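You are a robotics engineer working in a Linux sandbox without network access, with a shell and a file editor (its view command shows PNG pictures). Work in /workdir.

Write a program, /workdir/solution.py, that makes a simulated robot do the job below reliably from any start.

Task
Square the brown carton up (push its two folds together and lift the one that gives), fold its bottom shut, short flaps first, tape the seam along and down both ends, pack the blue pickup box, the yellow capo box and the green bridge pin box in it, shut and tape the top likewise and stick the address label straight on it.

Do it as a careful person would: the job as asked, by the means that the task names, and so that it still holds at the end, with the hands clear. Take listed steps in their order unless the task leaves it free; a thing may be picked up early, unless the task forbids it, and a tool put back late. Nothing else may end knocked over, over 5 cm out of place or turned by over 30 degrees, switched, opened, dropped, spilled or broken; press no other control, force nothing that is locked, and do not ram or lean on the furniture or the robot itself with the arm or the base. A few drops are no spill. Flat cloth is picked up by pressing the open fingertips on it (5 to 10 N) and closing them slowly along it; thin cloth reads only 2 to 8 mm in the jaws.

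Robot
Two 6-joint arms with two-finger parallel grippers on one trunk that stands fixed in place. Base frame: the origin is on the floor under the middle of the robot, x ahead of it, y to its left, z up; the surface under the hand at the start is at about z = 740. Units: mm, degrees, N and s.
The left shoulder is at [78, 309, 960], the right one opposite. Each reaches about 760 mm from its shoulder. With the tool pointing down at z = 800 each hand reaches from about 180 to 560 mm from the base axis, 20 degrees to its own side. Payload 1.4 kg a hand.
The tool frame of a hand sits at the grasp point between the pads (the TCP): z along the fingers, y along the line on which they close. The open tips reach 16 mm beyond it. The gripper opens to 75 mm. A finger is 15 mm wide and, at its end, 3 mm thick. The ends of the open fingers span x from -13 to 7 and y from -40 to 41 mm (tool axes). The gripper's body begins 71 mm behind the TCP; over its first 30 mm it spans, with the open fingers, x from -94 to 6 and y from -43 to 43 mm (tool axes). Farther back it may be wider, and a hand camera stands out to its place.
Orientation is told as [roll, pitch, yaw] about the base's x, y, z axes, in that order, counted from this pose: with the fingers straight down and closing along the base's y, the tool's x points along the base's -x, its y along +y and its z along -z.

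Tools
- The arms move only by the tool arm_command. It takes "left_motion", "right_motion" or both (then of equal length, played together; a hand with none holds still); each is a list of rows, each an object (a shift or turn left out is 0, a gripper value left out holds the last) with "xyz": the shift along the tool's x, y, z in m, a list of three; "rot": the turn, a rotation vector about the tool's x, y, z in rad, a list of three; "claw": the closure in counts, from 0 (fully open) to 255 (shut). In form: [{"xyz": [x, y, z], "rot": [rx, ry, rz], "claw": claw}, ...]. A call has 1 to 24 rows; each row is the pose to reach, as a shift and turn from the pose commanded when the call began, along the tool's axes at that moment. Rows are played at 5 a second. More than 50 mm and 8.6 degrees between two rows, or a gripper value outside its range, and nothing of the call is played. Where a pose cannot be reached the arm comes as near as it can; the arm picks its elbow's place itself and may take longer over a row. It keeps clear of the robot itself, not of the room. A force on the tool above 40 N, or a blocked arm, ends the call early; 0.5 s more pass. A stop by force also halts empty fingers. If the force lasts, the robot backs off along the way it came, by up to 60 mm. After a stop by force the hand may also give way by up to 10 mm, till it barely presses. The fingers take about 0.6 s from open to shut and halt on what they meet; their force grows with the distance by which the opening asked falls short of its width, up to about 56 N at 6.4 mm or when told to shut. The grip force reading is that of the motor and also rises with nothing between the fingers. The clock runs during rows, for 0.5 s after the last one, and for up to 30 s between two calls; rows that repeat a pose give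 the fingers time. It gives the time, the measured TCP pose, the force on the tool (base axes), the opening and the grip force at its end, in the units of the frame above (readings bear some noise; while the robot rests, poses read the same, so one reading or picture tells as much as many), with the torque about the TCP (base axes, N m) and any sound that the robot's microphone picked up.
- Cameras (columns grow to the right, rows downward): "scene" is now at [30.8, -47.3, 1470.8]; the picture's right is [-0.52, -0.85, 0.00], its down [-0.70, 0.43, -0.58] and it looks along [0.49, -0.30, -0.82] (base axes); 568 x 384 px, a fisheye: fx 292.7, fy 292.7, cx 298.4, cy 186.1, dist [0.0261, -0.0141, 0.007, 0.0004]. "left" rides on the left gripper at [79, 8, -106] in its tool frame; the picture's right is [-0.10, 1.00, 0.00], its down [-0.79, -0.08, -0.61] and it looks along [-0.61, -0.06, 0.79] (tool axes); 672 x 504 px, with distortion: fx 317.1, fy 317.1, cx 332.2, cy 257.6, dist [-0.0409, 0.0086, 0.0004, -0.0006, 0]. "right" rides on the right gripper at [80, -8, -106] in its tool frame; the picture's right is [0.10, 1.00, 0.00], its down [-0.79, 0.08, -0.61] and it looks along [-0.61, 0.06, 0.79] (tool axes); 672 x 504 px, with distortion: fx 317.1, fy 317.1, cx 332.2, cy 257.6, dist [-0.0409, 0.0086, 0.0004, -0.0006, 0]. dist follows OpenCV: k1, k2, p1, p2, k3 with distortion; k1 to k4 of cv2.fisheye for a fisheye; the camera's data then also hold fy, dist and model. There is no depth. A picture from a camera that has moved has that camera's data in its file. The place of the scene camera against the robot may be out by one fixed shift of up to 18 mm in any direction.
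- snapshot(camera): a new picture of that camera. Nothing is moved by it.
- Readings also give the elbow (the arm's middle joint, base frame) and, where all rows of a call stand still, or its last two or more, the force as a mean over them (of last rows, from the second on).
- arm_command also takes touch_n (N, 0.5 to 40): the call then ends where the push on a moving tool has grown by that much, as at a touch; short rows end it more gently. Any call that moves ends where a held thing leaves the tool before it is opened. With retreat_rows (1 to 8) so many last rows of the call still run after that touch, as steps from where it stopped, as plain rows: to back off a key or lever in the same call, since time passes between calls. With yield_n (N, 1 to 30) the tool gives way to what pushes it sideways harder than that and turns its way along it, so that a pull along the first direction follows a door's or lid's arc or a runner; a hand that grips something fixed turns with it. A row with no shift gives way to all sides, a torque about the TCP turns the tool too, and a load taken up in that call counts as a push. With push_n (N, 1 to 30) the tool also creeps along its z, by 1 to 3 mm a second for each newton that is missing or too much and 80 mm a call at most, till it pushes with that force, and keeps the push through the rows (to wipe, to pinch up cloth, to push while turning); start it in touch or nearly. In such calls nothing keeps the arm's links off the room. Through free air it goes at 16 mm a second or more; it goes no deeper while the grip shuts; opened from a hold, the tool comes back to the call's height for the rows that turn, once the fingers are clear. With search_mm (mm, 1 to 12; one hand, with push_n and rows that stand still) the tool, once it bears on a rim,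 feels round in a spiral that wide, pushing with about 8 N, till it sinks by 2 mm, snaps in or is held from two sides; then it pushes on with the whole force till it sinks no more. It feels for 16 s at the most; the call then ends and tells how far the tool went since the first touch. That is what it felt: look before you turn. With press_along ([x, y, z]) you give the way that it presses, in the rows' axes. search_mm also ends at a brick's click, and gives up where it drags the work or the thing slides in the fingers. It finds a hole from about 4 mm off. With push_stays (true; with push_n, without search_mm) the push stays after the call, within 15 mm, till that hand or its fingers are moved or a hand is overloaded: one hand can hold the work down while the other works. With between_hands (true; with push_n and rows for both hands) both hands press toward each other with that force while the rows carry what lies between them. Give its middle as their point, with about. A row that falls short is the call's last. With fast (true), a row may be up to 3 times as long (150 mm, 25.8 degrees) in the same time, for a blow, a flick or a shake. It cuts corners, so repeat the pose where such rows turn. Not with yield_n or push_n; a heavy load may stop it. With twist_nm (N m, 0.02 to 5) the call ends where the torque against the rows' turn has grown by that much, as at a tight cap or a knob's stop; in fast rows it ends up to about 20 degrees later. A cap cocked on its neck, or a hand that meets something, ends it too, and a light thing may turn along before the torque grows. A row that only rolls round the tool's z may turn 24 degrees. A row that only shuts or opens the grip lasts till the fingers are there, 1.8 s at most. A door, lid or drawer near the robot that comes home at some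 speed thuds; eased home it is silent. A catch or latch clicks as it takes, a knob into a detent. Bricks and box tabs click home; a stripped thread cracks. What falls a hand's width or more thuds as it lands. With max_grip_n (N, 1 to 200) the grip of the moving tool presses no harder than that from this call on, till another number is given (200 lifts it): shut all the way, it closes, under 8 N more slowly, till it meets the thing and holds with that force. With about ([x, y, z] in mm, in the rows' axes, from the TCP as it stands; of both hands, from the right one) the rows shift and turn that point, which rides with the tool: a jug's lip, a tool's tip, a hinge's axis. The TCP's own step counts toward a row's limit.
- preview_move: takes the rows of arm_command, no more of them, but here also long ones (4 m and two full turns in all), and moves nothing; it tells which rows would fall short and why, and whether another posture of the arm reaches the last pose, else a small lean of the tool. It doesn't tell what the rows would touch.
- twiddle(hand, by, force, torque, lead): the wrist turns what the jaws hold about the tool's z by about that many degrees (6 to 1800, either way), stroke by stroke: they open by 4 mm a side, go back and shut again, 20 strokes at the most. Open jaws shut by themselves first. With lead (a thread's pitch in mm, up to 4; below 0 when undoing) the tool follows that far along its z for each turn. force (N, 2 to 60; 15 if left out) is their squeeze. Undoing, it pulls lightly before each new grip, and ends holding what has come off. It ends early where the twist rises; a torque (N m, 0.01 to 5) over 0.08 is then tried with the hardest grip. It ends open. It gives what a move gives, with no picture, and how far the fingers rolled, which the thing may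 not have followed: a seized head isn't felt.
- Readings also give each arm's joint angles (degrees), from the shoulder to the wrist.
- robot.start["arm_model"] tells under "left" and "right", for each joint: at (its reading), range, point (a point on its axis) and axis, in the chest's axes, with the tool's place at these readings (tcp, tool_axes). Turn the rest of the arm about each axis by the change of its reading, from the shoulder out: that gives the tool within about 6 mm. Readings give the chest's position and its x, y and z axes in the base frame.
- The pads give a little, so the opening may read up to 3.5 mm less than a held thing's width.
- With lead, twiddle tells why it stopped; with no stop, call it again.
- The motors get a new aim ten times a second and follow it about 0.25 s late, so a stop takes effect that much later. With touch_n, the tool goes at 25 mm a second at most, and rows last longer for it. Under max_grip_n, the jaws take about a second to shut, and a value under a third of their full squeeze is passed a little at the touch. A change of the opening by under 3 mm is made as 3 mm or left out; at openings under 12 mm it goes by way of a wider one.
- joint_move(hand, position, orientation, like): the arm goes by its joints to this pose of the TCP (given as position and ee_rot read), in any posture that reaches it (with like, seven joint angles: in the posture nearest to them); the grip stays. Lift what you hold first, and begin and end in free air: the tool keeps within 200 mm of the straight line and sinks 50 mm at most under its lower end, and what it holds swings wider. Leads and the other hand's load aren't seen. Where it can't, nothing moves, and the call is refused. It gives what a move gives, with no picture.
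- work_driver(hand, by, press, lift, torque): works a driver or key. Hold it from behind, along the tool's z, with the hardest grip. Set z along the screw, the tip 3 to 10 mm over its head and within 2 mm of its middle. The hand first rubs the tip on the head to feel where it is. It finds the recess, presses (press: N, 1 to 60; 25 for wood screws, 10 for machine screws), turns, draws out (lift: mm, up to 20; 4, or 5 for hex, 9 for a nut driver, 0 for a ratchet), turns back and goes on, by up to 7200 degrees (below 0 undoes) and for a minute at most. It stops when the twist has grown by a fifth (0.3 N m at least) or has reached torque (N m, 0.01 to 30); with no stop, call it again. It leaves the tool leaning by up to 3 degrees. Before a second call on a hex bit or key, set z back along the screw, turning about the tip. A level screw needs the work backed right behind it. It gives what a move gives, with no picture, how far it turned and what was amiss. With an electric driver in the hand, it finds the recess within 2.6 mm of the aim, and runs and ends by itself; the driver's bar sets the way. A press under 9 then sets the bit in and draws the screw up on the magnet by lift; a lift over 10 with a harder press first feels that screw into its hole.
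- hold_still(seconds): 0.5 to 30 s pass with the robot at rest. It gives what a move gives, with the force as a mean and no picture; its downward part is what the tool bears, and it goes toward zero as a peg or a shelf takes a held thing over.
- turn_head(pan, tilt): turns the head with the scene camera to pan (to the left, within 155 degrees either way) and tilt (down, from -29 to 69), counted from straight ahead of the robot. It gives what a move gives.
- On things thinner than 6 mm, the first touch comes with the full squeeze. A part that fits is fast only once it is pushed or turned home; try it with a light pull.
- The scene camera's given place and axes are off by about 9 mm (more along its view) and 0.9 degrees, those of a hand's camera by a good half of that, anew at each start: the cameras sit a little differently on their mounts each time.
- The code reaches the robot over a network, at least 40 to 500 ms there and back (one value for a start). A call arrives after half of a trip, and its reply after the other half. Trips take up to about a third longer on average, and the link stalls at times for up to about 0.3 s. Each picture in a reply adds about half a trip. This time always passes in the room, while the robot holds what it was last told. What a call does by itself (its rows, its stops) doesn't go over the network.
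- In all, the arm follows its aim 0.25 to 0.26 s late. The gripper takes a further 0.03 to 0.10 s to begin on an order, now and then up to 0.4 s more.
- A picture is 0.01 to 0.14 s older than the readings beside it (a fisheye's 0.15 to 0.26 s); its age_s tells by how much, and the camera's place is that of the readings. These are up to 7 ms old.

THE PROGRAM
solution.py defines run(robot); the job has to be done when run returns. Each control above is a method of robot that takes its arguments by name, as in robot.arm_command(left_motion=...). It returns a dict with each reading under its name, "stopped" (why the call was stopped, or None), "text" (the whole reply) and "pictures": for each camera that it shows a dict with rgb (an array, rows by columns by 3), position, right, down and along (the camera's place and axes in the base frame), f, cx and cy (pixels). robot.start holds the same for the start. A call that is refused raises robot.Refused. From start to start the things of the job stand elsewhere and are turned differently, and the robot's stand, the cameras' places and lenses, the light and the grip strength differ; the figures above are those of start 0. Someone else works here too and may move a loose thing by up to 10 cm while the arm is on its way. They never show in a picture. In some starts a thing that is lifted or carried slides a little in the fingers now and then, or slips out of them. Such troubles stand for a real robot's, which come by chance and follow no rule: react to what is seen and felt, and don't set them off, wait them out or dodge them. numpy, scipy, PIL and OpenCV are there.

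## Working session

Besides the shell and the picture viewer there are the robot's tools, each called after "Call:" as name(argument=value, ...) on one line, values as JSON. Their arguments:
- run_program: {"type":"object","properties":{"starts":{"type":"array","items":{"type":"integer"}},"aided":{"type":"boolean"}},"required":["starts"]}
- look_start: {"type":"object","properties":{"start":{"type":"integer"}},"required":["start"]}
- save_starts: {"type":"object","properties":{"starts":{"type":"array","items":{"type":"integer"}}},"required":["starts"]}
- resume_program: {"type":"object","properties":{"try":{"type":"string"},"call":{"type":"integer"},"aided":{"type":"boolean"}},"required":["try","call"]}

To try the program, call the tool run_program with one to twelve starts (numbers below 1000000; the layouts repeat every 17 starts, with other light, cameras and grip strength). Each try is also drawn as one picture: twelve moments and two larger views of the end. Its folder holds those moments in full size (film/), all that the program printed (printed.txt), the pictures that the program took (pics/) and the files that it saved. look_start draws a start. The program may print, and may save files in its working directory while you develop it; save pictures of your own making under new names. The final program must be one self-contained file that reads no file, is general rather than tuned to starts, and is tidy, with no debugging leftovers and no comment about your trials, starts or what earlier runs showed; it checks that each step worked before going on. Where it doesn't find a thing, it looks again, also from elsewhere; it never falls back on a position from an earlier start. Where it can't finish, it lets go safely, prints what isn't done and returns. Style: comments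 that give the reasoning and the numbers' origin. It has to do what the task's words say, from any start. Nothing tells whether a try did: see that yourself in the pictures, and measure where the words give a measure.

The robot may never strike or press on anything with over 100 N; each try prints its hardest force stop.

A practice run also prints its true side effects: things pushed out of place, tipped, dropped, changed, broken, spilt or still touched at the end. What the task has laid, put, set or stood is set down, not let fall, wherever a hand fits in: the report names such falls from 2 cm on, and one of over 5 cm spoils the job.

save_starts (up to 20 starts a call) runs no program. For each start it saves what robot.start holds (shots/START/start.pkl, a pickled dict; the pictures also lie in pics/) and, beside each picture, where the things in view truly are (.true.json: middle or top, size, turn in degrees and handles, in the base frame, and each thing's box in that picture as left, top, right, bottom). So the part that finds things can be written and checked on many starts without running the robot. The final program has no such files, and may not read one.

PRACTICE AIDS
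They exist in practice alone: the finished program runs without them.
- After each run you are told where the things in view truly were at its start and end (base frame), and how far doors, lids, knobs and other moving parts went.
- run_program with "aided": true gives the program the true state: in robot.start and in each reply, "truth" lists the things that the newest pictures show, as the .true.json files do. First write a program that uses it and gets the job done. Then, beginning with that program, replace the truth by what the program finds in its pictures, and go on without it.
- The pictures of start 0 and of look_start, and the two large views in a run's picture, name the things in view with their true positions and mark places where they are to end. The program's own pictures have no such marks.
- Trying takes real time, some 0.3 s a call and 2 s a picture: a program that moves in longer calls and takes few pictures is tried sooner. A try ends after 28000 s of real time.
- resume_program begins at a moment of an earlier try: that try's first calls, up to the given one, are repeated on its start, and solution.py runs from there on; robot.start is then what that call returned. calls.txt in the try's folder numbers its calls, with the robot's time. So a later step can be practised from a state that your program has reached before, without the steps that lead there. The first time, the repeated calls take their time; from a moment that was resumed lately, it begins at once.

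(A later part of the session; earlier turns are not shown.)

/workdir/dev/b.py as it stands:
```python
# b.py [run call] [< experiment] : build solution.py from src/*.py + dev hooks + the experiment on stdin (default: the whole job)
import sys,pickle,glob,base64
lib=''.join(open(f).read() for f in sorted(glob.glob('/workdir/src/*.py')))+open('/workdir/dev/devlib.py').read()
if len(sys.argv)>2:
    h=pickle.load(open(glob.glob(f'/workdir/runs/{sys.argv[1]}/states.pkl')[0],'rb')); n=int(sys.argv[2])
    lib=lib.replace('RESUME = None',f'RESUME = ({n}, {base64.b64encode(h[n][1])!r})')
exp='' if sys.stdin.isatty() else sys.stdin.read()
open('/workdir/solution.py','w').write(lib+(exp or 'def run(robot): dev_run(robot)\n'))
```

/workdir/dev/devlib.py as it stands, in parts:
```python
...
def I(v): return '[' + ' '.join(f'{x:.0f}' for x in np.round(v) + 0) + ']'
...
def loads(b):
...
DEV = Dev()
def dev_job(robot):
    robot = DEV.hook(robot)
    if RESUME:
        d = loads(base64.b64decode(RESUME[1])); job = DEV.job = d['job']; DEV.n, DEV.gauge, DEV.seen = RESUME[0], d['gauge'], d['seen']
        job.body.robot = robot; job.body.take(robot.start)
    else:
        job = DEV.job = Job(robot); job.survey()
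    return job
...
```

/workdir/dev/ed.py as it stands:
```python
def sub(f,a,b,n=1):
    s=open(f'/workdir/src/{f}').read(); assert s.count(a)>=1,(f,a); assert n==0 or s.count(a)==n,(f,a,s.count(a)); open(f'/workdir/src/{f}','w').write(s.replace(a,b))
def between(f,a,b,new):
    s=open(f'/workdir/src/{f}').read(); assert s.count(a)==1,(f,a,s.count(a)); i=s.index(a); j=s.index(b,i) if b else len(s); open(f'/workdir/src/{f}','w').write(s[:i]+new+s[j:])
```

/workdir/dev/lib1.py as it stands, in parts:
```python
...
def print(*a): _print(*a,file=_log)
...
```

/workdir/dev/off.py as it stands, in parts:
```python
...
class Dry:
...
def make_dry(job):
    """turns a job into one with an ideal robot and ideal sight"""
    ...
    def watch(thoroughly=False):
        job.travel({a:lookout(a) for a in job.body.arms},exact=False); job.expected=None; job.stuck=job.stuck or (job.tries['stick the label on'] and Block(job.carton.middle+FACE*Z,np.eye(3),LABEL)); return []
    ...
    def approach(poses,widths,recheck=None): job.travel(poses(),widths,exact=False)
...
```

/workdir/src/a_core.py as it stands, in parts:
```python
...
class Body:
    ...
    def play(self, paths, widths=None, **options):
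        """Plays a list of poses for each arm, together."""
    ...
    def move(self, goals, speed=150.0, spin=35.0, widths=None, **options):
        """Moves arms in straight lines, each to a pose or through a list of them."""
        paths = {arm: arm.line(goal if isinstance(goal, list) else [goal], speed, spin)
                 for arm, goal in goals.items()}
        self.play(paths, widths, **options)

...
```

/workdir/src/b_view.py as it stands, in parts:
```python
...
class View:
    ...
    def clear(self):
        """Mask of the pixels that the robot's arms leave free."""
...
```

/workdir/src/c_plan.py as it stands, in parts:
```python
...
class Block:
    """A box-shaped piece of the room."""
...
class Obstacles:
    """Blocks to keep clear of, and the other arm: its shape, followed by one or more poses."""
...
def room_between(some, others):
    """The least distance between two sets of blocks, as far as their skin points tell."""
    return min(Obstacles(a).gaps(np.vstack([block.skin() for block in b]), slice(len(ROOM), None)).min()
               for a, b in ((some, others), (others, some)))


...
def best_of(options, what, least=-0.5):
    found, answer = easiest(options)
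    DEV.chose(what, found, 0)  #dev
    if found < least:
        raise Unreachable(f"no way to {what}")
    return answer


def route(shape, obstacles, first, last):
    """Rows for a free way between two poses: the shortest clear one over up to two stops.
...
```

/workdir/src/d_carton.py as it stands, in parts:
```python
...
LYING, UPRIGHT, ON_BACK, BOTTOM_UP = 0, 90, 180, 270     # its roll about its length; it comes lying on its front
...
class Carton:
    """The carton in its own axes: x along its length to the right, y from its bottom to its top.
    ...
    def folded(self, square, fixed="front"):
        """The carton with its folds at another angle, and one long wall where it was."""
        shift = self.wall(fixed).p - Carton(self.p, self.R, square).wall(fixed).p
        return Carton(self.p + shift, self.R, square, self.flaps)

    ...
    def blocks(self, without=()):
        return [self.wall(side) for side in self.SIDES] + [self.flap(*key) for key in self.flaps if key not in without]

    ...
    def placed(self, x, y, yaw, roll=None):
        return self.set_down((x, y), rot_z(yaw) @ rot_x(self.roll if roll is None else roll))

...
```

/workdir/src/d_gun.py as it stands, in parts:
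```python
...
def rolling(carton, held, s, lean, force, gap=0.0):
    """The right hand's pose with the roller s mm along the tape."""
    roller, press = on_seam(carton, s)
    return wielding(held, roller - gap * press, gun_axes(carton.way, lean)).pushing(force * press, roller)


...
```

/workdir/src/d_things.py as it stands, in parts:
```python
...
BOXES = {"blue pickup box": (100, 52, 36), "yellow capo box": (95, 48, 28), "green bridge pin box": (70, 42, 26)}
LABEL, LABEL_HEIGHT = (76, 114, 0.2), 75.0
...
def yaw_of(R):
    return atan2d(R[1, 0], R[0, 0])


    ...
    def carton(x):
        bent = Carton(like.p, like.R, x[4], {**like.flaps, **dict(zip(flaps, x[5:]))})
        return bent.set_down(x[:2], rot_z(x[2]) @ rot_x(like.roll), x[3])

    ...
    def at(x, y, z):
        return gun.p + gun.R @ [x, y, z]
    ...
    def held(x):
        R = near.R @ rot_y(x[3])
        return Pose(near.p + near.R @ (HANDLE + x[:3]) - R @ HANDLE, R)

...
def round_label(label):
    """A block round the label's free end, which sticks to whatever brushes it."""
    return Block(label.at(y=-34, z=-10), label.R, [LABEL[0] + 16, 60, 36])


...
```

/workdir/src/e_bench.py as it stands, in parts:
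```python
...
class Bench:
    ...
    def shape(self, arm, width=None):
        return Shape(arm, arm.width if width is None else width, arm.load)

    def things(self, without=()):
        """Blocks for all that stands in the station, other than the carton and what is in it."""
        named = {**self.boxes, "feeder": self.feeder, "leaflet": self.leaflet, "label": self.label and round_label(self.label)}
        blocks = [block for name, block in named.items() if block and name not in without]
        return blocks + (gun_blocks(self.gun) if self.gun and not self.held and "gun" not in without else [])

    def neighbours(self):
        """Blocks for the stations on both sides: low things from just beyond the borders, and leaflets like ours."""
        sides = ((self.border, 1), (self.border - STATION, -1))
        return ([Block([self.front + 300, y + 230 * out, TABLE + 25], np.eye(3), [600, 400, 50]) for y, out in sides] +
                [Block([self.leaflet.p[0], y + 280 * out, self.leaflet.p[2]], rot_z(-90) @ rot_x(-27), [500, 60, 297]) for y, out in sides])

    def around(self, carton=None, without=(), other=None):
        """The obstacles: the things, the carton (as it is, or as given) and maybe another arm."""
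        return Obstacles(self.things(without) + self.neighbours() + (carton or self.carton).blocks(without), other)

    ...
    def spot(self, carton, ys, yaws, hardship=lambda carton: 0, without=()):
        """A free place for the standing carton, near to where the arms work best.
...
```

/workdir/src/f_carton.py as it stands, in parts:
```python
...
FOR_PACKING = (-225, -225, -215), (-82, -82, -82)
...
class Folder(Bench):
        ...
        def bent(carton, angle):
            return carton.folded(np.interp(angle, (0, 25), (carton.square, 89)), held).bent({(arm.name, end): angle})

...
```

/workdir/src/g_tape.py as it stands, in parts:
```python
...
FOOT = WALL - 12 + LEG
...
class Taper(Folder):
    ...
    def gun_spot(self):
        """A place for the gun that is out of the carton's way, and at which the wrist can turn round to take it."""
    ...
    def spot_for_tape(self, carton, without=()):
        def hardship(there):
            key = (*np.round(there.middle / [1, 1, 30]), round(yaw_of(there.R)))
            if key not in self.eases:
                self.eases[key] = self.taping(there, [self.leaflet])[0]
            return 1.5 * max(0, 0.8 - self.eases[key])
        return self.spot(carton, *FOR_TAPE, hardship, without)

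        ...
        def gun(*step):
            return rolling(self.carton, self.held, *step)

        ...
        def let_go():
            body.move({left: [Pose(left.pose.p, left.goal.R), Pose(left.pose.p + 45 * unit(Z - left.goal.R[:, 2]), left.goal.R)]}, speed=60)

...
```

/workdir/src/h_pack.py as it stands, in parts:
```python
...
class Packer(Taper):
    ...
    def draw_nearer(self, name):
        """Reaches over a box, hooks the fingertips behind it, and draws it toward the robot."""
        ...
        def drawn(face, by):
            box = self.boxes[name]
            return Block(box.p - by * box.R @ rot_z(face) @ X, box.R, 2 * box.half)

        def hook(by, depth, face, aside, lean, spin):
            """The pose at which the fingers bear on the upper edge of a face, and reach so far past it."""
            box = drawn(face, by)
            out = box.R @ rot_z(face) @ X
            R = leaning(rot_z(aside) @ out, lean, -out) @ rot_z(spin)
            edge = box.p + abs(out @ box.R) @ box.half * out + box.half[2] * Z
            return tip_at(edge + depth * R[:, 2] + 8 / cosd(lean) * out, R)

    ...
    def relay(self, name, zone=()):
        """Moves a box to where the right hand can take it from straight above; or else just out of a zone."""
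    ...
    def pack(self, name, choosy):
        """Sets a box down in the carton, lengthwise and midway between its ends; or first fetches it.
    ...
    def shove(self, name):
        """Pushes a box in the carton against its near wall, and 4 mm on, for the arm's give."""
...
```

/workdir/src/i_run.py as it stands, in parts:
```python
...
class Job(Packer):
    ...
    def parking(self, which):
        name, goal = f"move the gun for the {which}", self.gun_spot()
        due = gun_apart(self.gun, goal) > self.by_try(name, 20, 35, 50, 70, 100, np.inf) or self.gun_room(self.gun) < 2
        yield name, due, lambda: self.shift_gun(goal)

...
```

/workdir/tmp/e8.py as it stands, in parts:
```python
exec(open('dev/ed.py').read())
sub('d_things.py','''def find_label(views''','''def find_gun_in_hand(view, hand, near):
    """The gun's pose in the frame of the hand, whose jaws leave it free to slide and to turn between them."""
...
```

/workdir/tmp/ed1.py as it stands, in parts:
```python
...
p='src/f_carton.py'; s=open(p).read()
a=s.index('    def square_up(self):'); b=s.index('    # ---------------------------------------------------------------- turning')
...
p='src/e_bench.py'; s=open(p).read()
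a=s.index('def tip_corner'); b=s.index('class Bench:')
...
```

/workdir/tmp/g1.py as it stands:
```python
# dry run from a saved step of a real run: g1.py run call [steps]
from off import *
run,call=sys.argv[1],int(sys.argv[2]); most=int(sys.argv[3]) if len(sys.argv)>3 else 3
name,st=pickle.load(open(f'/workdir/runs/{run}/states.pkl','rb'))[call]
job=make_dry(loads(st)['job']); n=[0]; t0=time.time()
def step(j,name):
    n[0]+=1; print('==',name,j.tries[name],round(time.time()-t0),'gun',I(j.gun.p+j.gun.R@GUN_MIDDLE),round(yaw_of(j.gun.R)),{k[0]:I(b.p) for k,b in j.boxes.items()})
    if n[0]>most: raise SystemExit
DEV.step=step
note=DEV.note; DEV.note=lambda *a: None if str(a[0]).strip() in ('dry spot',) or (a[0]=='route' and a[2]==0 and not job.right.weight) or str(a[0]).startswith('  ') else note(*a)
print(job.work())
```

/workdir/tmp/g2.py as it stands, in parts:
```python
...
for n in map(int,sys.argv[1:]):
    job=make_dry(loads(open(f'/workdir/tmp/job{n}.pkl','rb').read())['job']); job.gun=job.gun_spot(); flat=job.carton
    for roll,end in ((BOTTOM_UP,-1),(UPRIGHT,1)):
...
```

View /workdir/tmp/m.png

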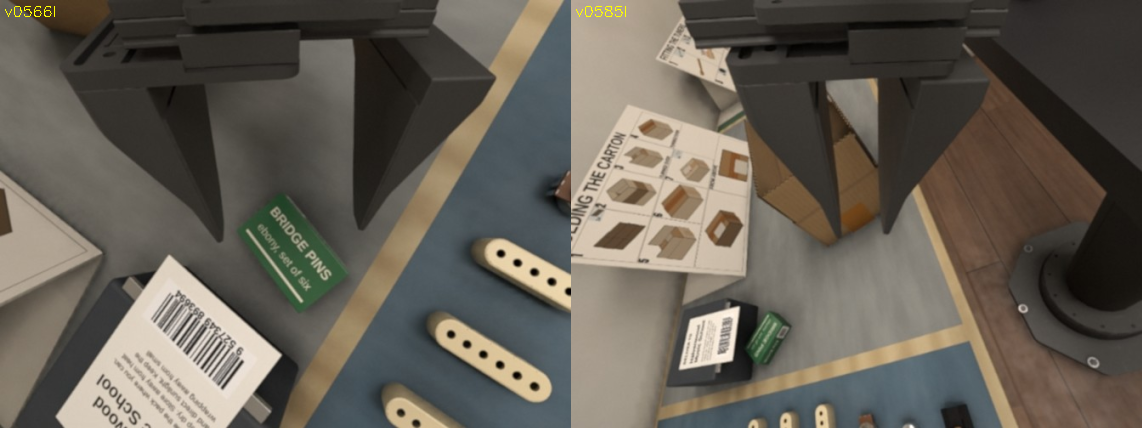

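```bash
cd /workdir && cat > tmp/e4.py <<'EOF'
exec(open('dev/ed.py').read())
between('h_pack.py', '        free, beside = self.around(without=[name]), self.around()', '    def relay(self, name, zone=()):', '''        around = self.around(without=[name])
        for face, by in itertools.product((0, 90, 180, 270), (100, 70, 40)):
            nearer = box.p[0] - drawn(face, by).p[0]
            if nearer > 0.55 * by and min(room_between([drawn(face, t * by)], others) for t in (0.5, 1)) > 6:
                for arm, gap, *how in itertools.product(body.arms, (10, 5), [face], (0, 20, -20), (20, 27, 34, 41, 48), (0, 90, -90)):
                    width = 0 if how[3] else box.half[0 if face % 180 else 1]       # two fingertips side by side keep it straight
                    options.append(((100 - nearer) / 80 - gap / 25 + abs(how[1]) / 60 + how[2] / 100 + abs(how[3]) / 300, self.shape(arm, width),
                                    [(hook(*step, *how), around) for step in ((-gap, 16), (-gap, -25), (by, 16))], (arm, width, gap, by, *how)))
        arm, width, gap, by, *how = best_of(options, "reach behind the " + name, -0.7)
        self.approach(lambda: {arm: hook(-gap, -25, *how)}, {arm: width}, functools.partial(self.recheck_box, name))
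        body.move({arm: hook(-gap, 16, *how)}, speed=30)
        body.move({arm: [hook(*step, *how) for step in ((by, 16), (by - 10, 10), (by - 10, -25))]}, speed=40)
        self.boxes[name] = drawn(how[0], by)

''')
EOF
python3 tmp/e4.py; export OMP_NUM_THREADS=1 OPENBLAS_NUM_THREADS=1; dev/py tmp/g1.py 099_start27 563 2 2>&1 | cut -c1-200 | head -12
cat > tmp/g3.py <<'EOF'
# relay choice for each box on each layout (carton upright at the packing spot)
from off import *
for n in map(int,sys.argv[1:]):
    job=make_dry(loads(open(f'/workdir/tmp/job{n}.pkl','rb').read())['job']); out=[]
    def note(*a):
        if a[0]=='grasps': out.append('g'+(f'{a[1][0][0]:.1f}{a[1][0][1][0]}{a[1][0][2]}' if a[1] else '-').replace(' ',''))
        if a[0]=='choose' and a[2]!='NONE': out.append(f"{a[1].split()[0]}{a[2]:.1f}"+(str(a[3]).replace(' ','').replace('np.float64','') if 'reach' in a[1] else ''))
    DEV.note=note
    job.gun=job.gun_spot(); job.taped={-1}
    job.carton=job.spot(job.carton.folded(90).bent({(s,-1):90 for s in Carton.SIDES}).placed(0,0,0,UPRIGHT),*FOR_PACKING)
    for name in BOXES:
        out.append('|'+name[0])
        for k in range(1,6):
            try: job.pack(name,k<4)
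            except Trouble as t: out.append('TROUBLE '+str(t))
            if name in job.packed: break
        if name.startswith('blue'): job.shove(name)
    print(n,*out,flush=True)
EOF
dev/py tmp/g3.py 0 1 2 3 4 5 6 7 8 > tmp/o1.txt 2>&1 & dev/py tmp/g3.py 9 10 11 12 13 14 15 16 > tmp/o2.txt 2>&1; wait; cat tmp/o1.txt tmp/o2.txt | cut -c1-250
```

```text
== pack the green bridge pin box 1 0 gun [553 -573 768] 32 {'g': '[637 46 752]'}
choose pack the green bridge pin box NONE
grasps [(np.float64(2.32), 'left', (30, 16, 154)), (np.float64(2.77), 'left', (-50, -16, -26))]
choose reach behind the green bridge pin box -1.39 [0, 5, 100, 270, 0, 48, 90] station 0/3 room 22 q[27 78 48 12 95 -80] gap -12 to 5 [692 33 806] by [7 20 -27 0]
choose move the green bridge pin box 1.0 [] 
dry left (30, 16, 154) [386.4 -14.5 765.7]
above [-0.  0.  0.]
down [-0.  0. -0.]
== pack the green bridge pin box 2 1 gun [553 -573 768] 32 {'g': '[393 -10 752]'}
choose pack the green bridge pin box 1.0 [11, 1, 16] 
above [-0. -0. -0.]
down [ 0. -0.  0.]
0 |b pack0.2 |y g0.3l(-30,0,180) move1.0 pack0.2 TROUBLE no free way for the right arm pack0.2 TROUBLE no free way for the right arm pack0.2 TROUBLE no free way for the right arm pack0.2 TROUBLE no free way for the right arm |g g0.2l(-20,0,0) move1.0
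1 |b g0.3r(0,8,0) move1.0 pack0.2 |y pack0.2 |g g0.2l(-20,0,180) move1.0 pack1.0 TROUBLE no free way for the right arm pack1.0 TROUBLE no free way for the right arm pack1.0 TROUBLE no free way for the right arm pack1.0 TROUBLE no free way for the rig
Traceback (most recent call last):
  File "/workdir/tmp/g3.py", line 17, in <module>
    if name.startswith('blue'): job.shove(name)
                                ~~~~~~~~~^^^^^^
  File "<string>", line 2576, in shove
KeyError: 'blue pickup box'
9 |b g0.8r(20,-16,180) move1.0 pack0.2 |y pack0.2 |g g0.0l(0,0,180) move1.0 pack1.0 TROUBLE no free way for the right arm pack1.0 TROUBLE no free way for the right arm pack1.0 TROUBLE no free way for the right arm pack1.0 TROUBLE no free way for the 
10 |b pack0.2 |y g0.2l(-20,0,180) move1.0 pack0.2 TROUBLE no free way for the right arm pack0.2 TROUBLE no free way for the right arm pack0.2 TROUBLE no free way for the right arm pack0.2 TROUBLE no free way for the right arm |g g2.6l(30,16,154) reac
11 |b pack0.2 |y pack0.2 |g g0.1l(-10,0,180) move1.0 pack1.0 TROUBLE no free way for the right arm pack1.0 TROUBLE no free way for the right arm pack1.0 TROUBLE no free way for the right arm pack1.0 TROUBLE no free way for the right arm
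Traceback (most recent call last):
  File "/workdir/tmp/g3.py", line 17, in <module>
    if name.startswith('blue'): job.shove(name)
                                ~~~~~~~~~^^^^^^
  File "<string>", line 2576, in shove
KeyError: 'blue pickup box'
```

```bash
cd /workdir && cat > tmp/e5.py <<'EOF'
exec(open('dev/ed.py').read())
sub('d_things.py', "Block(label.at(y=-34, z=-10), label.R, [LABEL[0] + 16, 60, 36])", "Block(label.at(y=-32, z=-3), label.R, [LABEL[0] + 16, 60, 26])")
EOF
python3 tmp/e5.py; export OMP_NUM_THREADS=1 OPENBLAS_NUM_THREADS=1; dev/py tmp/g1.py 099_start27 563 2 2>&1 | cut -c1-200 | head -8
sed -i 's/            try: job.pack(name,k<4)/            try: job.watch(); job.pack(name,k<4)/' tmp/g3.py
dev/py tmp/g3.py 0 1 2 3 4 5 6 7 8 > tmp/o1.txt 2>&1 & dev/py tmp/g3.py 9 10 11 12 13 14 15 16 > tmp/o2.txt 2>&1; wait; cat tmp/o1.txt tmp/o2.txt | cut -c1-200
```

```text
== pack the green bridge pin box 1 0 gun [553 -573 768] 32 {'g': '[637 46 752]'}
choose pack the green bridge pin box NONE
grasps [(np.float64(2.32), 'left', (30, 16, 154)), (np.float64(2.77), 'left', (-50, -16, -26))]
choose reach behind the green bridge pin box -0.25 [0, 5, 100, 270, 0, 48, 90] station 0/3 room 22 q[27 78 48 12 95 -80] gap -5 to 5 [694 33 813] by [7 26 -45 0]
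== pack the green bridge pin box 2 1 gun [553 -573 768] 32 {'g': '[543 79 752]'}
choose pack the green bridge pin box NONE
grasps [(np.float64(0.32), 'left', (0, 8, 180)), (0.42, 'left', (-10, 8, 180))]
choose move the green bridge pin box 1.0 [] 
0 |b pack0.2 |y g0.3l(-30,0,180) move1.0 pack0.2 |g g0.1l(-10,0,0) move1.0 pack1.0
1 |b g0.3r(0,8,0) move1.0 pack0.2 |y pack0.2 |g g0.2l(-20,0,180) move1.0 pack1.0
2 |b g0.0l(0,0,0) move1.0 pack0.2 |y g0.0l(0,0,180) move1.0 pack0.2 |g g0.3l(-30,0,180) move1.0 pack1.0
3 |b g0.0l(0,0,0) move1.0 pack0.2 |y g0.0l(0,0,180) move1.0 pack0.2 |g g0.7l(-40,8,180) move1.0 pack1.0
4 |b g0.0l(0,0,180) move1.0 pack0.3 |y g0.0l(0,0,0) move1.0 pack0.2 |g g0.0l(0,0,180) move1.0 pack1.0
5 |b g0.0l(0,0,180) move1.0 pack0.2 |y g0.0l(0,0,0) move1.0 pack0.2 |g g0.3l(-20,0,180) move1.0 pack1.0
6 |b g0.0l(0,0,180) move1.0 pack0.2 |y g0.0l(0,0,0) move1.0 pack0.2 |g g0.0l(0,0,0) move1.0 pack1.0
7 |b g0.0l(0,0,180) move1.0 pack0.2 |y g0.1l(-10,0,0) move1.0 pack0.2 |g g2.2r(-50,-16,0) reach-0.2[0,10,100,270,0,48,90] g0.3l(0,-8,0) move1.0 pack1.0
8 |b pack0.2 |y g0.0l(0,0,180) move1.0 pack0.2 |g g0.5l(-20,-8,0) move1.0 pack1.0
9 |b g0.8r(20,-16,180) move1.0 pack0.2 |y pack0.2 |g g0.0l(0,0,180) move1.0 pack1.0
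10 |b pack0.2 |y g0.2l(-20,0,180) move1.0 pack0.2 |g g2.6l(30,16,154) reach-0.6[0,5,100,270,0,48,90] g0.4l(-10,8,180) move1.0 pack1.0
11 |b pack0.2 |y pack0.2 |g g0.1l(-10,0,180) move1.0 pack1.0
12 |b g0.0l(0,0,180) move1.0 pack0.2 |y g0.0l(0,0,0) move1.0 pack0.2 |g g0.6l(0,16,180) move1.0 pack1.0
13 |b g0.0l(0,0,0) move1.0 pack0.2 |y g0.6r(-30,-8,0) move1.0 pack0.2 |g g0.0l(0,0,180) move1.0 pack1.0
14 |b pack0.2 |y pack0.2 |g g0.3l(-30,0,0) move1.0 pack1.0
15 |b pack0.2 |y g0.0l(0,0,180) move1.0 pack0.2 |g g0.3l(0,8,180) move1.0 pack1.0
16 |b g0.0l(0,0,180) move1.0 pack0.2 |y pack0.2 |g g0.0l(0,0,180) move1.0 pack1.0
```

```bash
cd /workdir && cat > tmp/x_drop.py <<'EOF'
def run(robot):
    try:
        job = dev_job(robot); body, R = job.body, job.right
        def attempt(f):
            try: f(); return True
            except (Trouble, body.robot.Refused) as t:
                DEV.note(DEV.n, 'TROUBLE', t); job.let_go(); return False
        def true_gun():
            t = DEV.truth['red tape gun']; return f"{I(DEV.at(t['centre']))} yaw {t['yaw']} tilt {t['tilt']} age {DEV.n - t['n']} | mine {I(job.gun.p + job.gun.R @ [-141.5, 50.3, 1])} {yaw_of(job.gun.R):.0f}"
        def park():
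            job.tries.clear()
            for k in range(5):
                job.watch(thoroughly=k == 0 and parked)
                DEV.note('GUN', true_gun())
                name, due, step = next(job.parking('x'))
                if not due: return True
                job.tries[name] += 1; attempt(step)
        job.watch(); parked = False
        g = 'green bridge pin box'
        if job.boxes[g].p[0] > 600:
            attempt(lambda: job.draw_nearer(g)); job.watch(); DEV.note('HOOKED', I(job.boxes[g].p), yaw_of(job.boxes[g].R), job.boxes[g].half)
        park(); parked = True
        seed = int(job.gun_home.p[0] * 10) % 4
        for k, t in enumerate(np.array([0.3, 0.55, 0.75, 0.92]) + 0.03 * seed - 0.02):
            end = (-1, 1)[(k + seed) % 2]
            c = job.carton.folded(90).placed(400, -200, -80, BOTTOM_UP if end < 0 else UPRIGHT).bent({(s, end): (50 if s in ('front', 'back') else 90) for s in Carton.SIDES})
            if end > 0: c = c.bent({(s, -1): 90 for s in Carton.SIDES}).placed(400, -200, -80)
            c = job.spot_for_tape(c)
            if not attempt(job.take_gun): continue
            rows = route(job.shape(R), Obstacles(job.things() + job.neighbours() + c.blocks() + job.carton.blocks()), R.goal, rolling(c, job.held, -FOOT, -5, 0, 50))
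            n = min(int(t * len(rows)), len(rows) - 3); G = rows[n + 1].R @ job.held.R
            DEV.note('DROP', round(t, 2), end, I(rows[n + 1].p + rows[n + 1].R @ R.weight_at), 'x', G[:, 0].round(1), 'z', G[:, 2].round(1))
            try:
                body.play({R: rows[:n]}); body.play({R: rows[n:n + 3]}, {R: 75})
            except Trouble as e: DEV.note('stop', e)
            R.load, R.weight, job.held = None, 0.0, None
            job.let_go()
            if not park() or DEV.truth['red tape gun']['tilt'] > 20: break
        DEV.note('END')
    except Exception: DEV.note('END crash', traceback.format_exc())
EOF
python3 dev/b.py < tmp/x_drop.py
```

```text
(no output)
```

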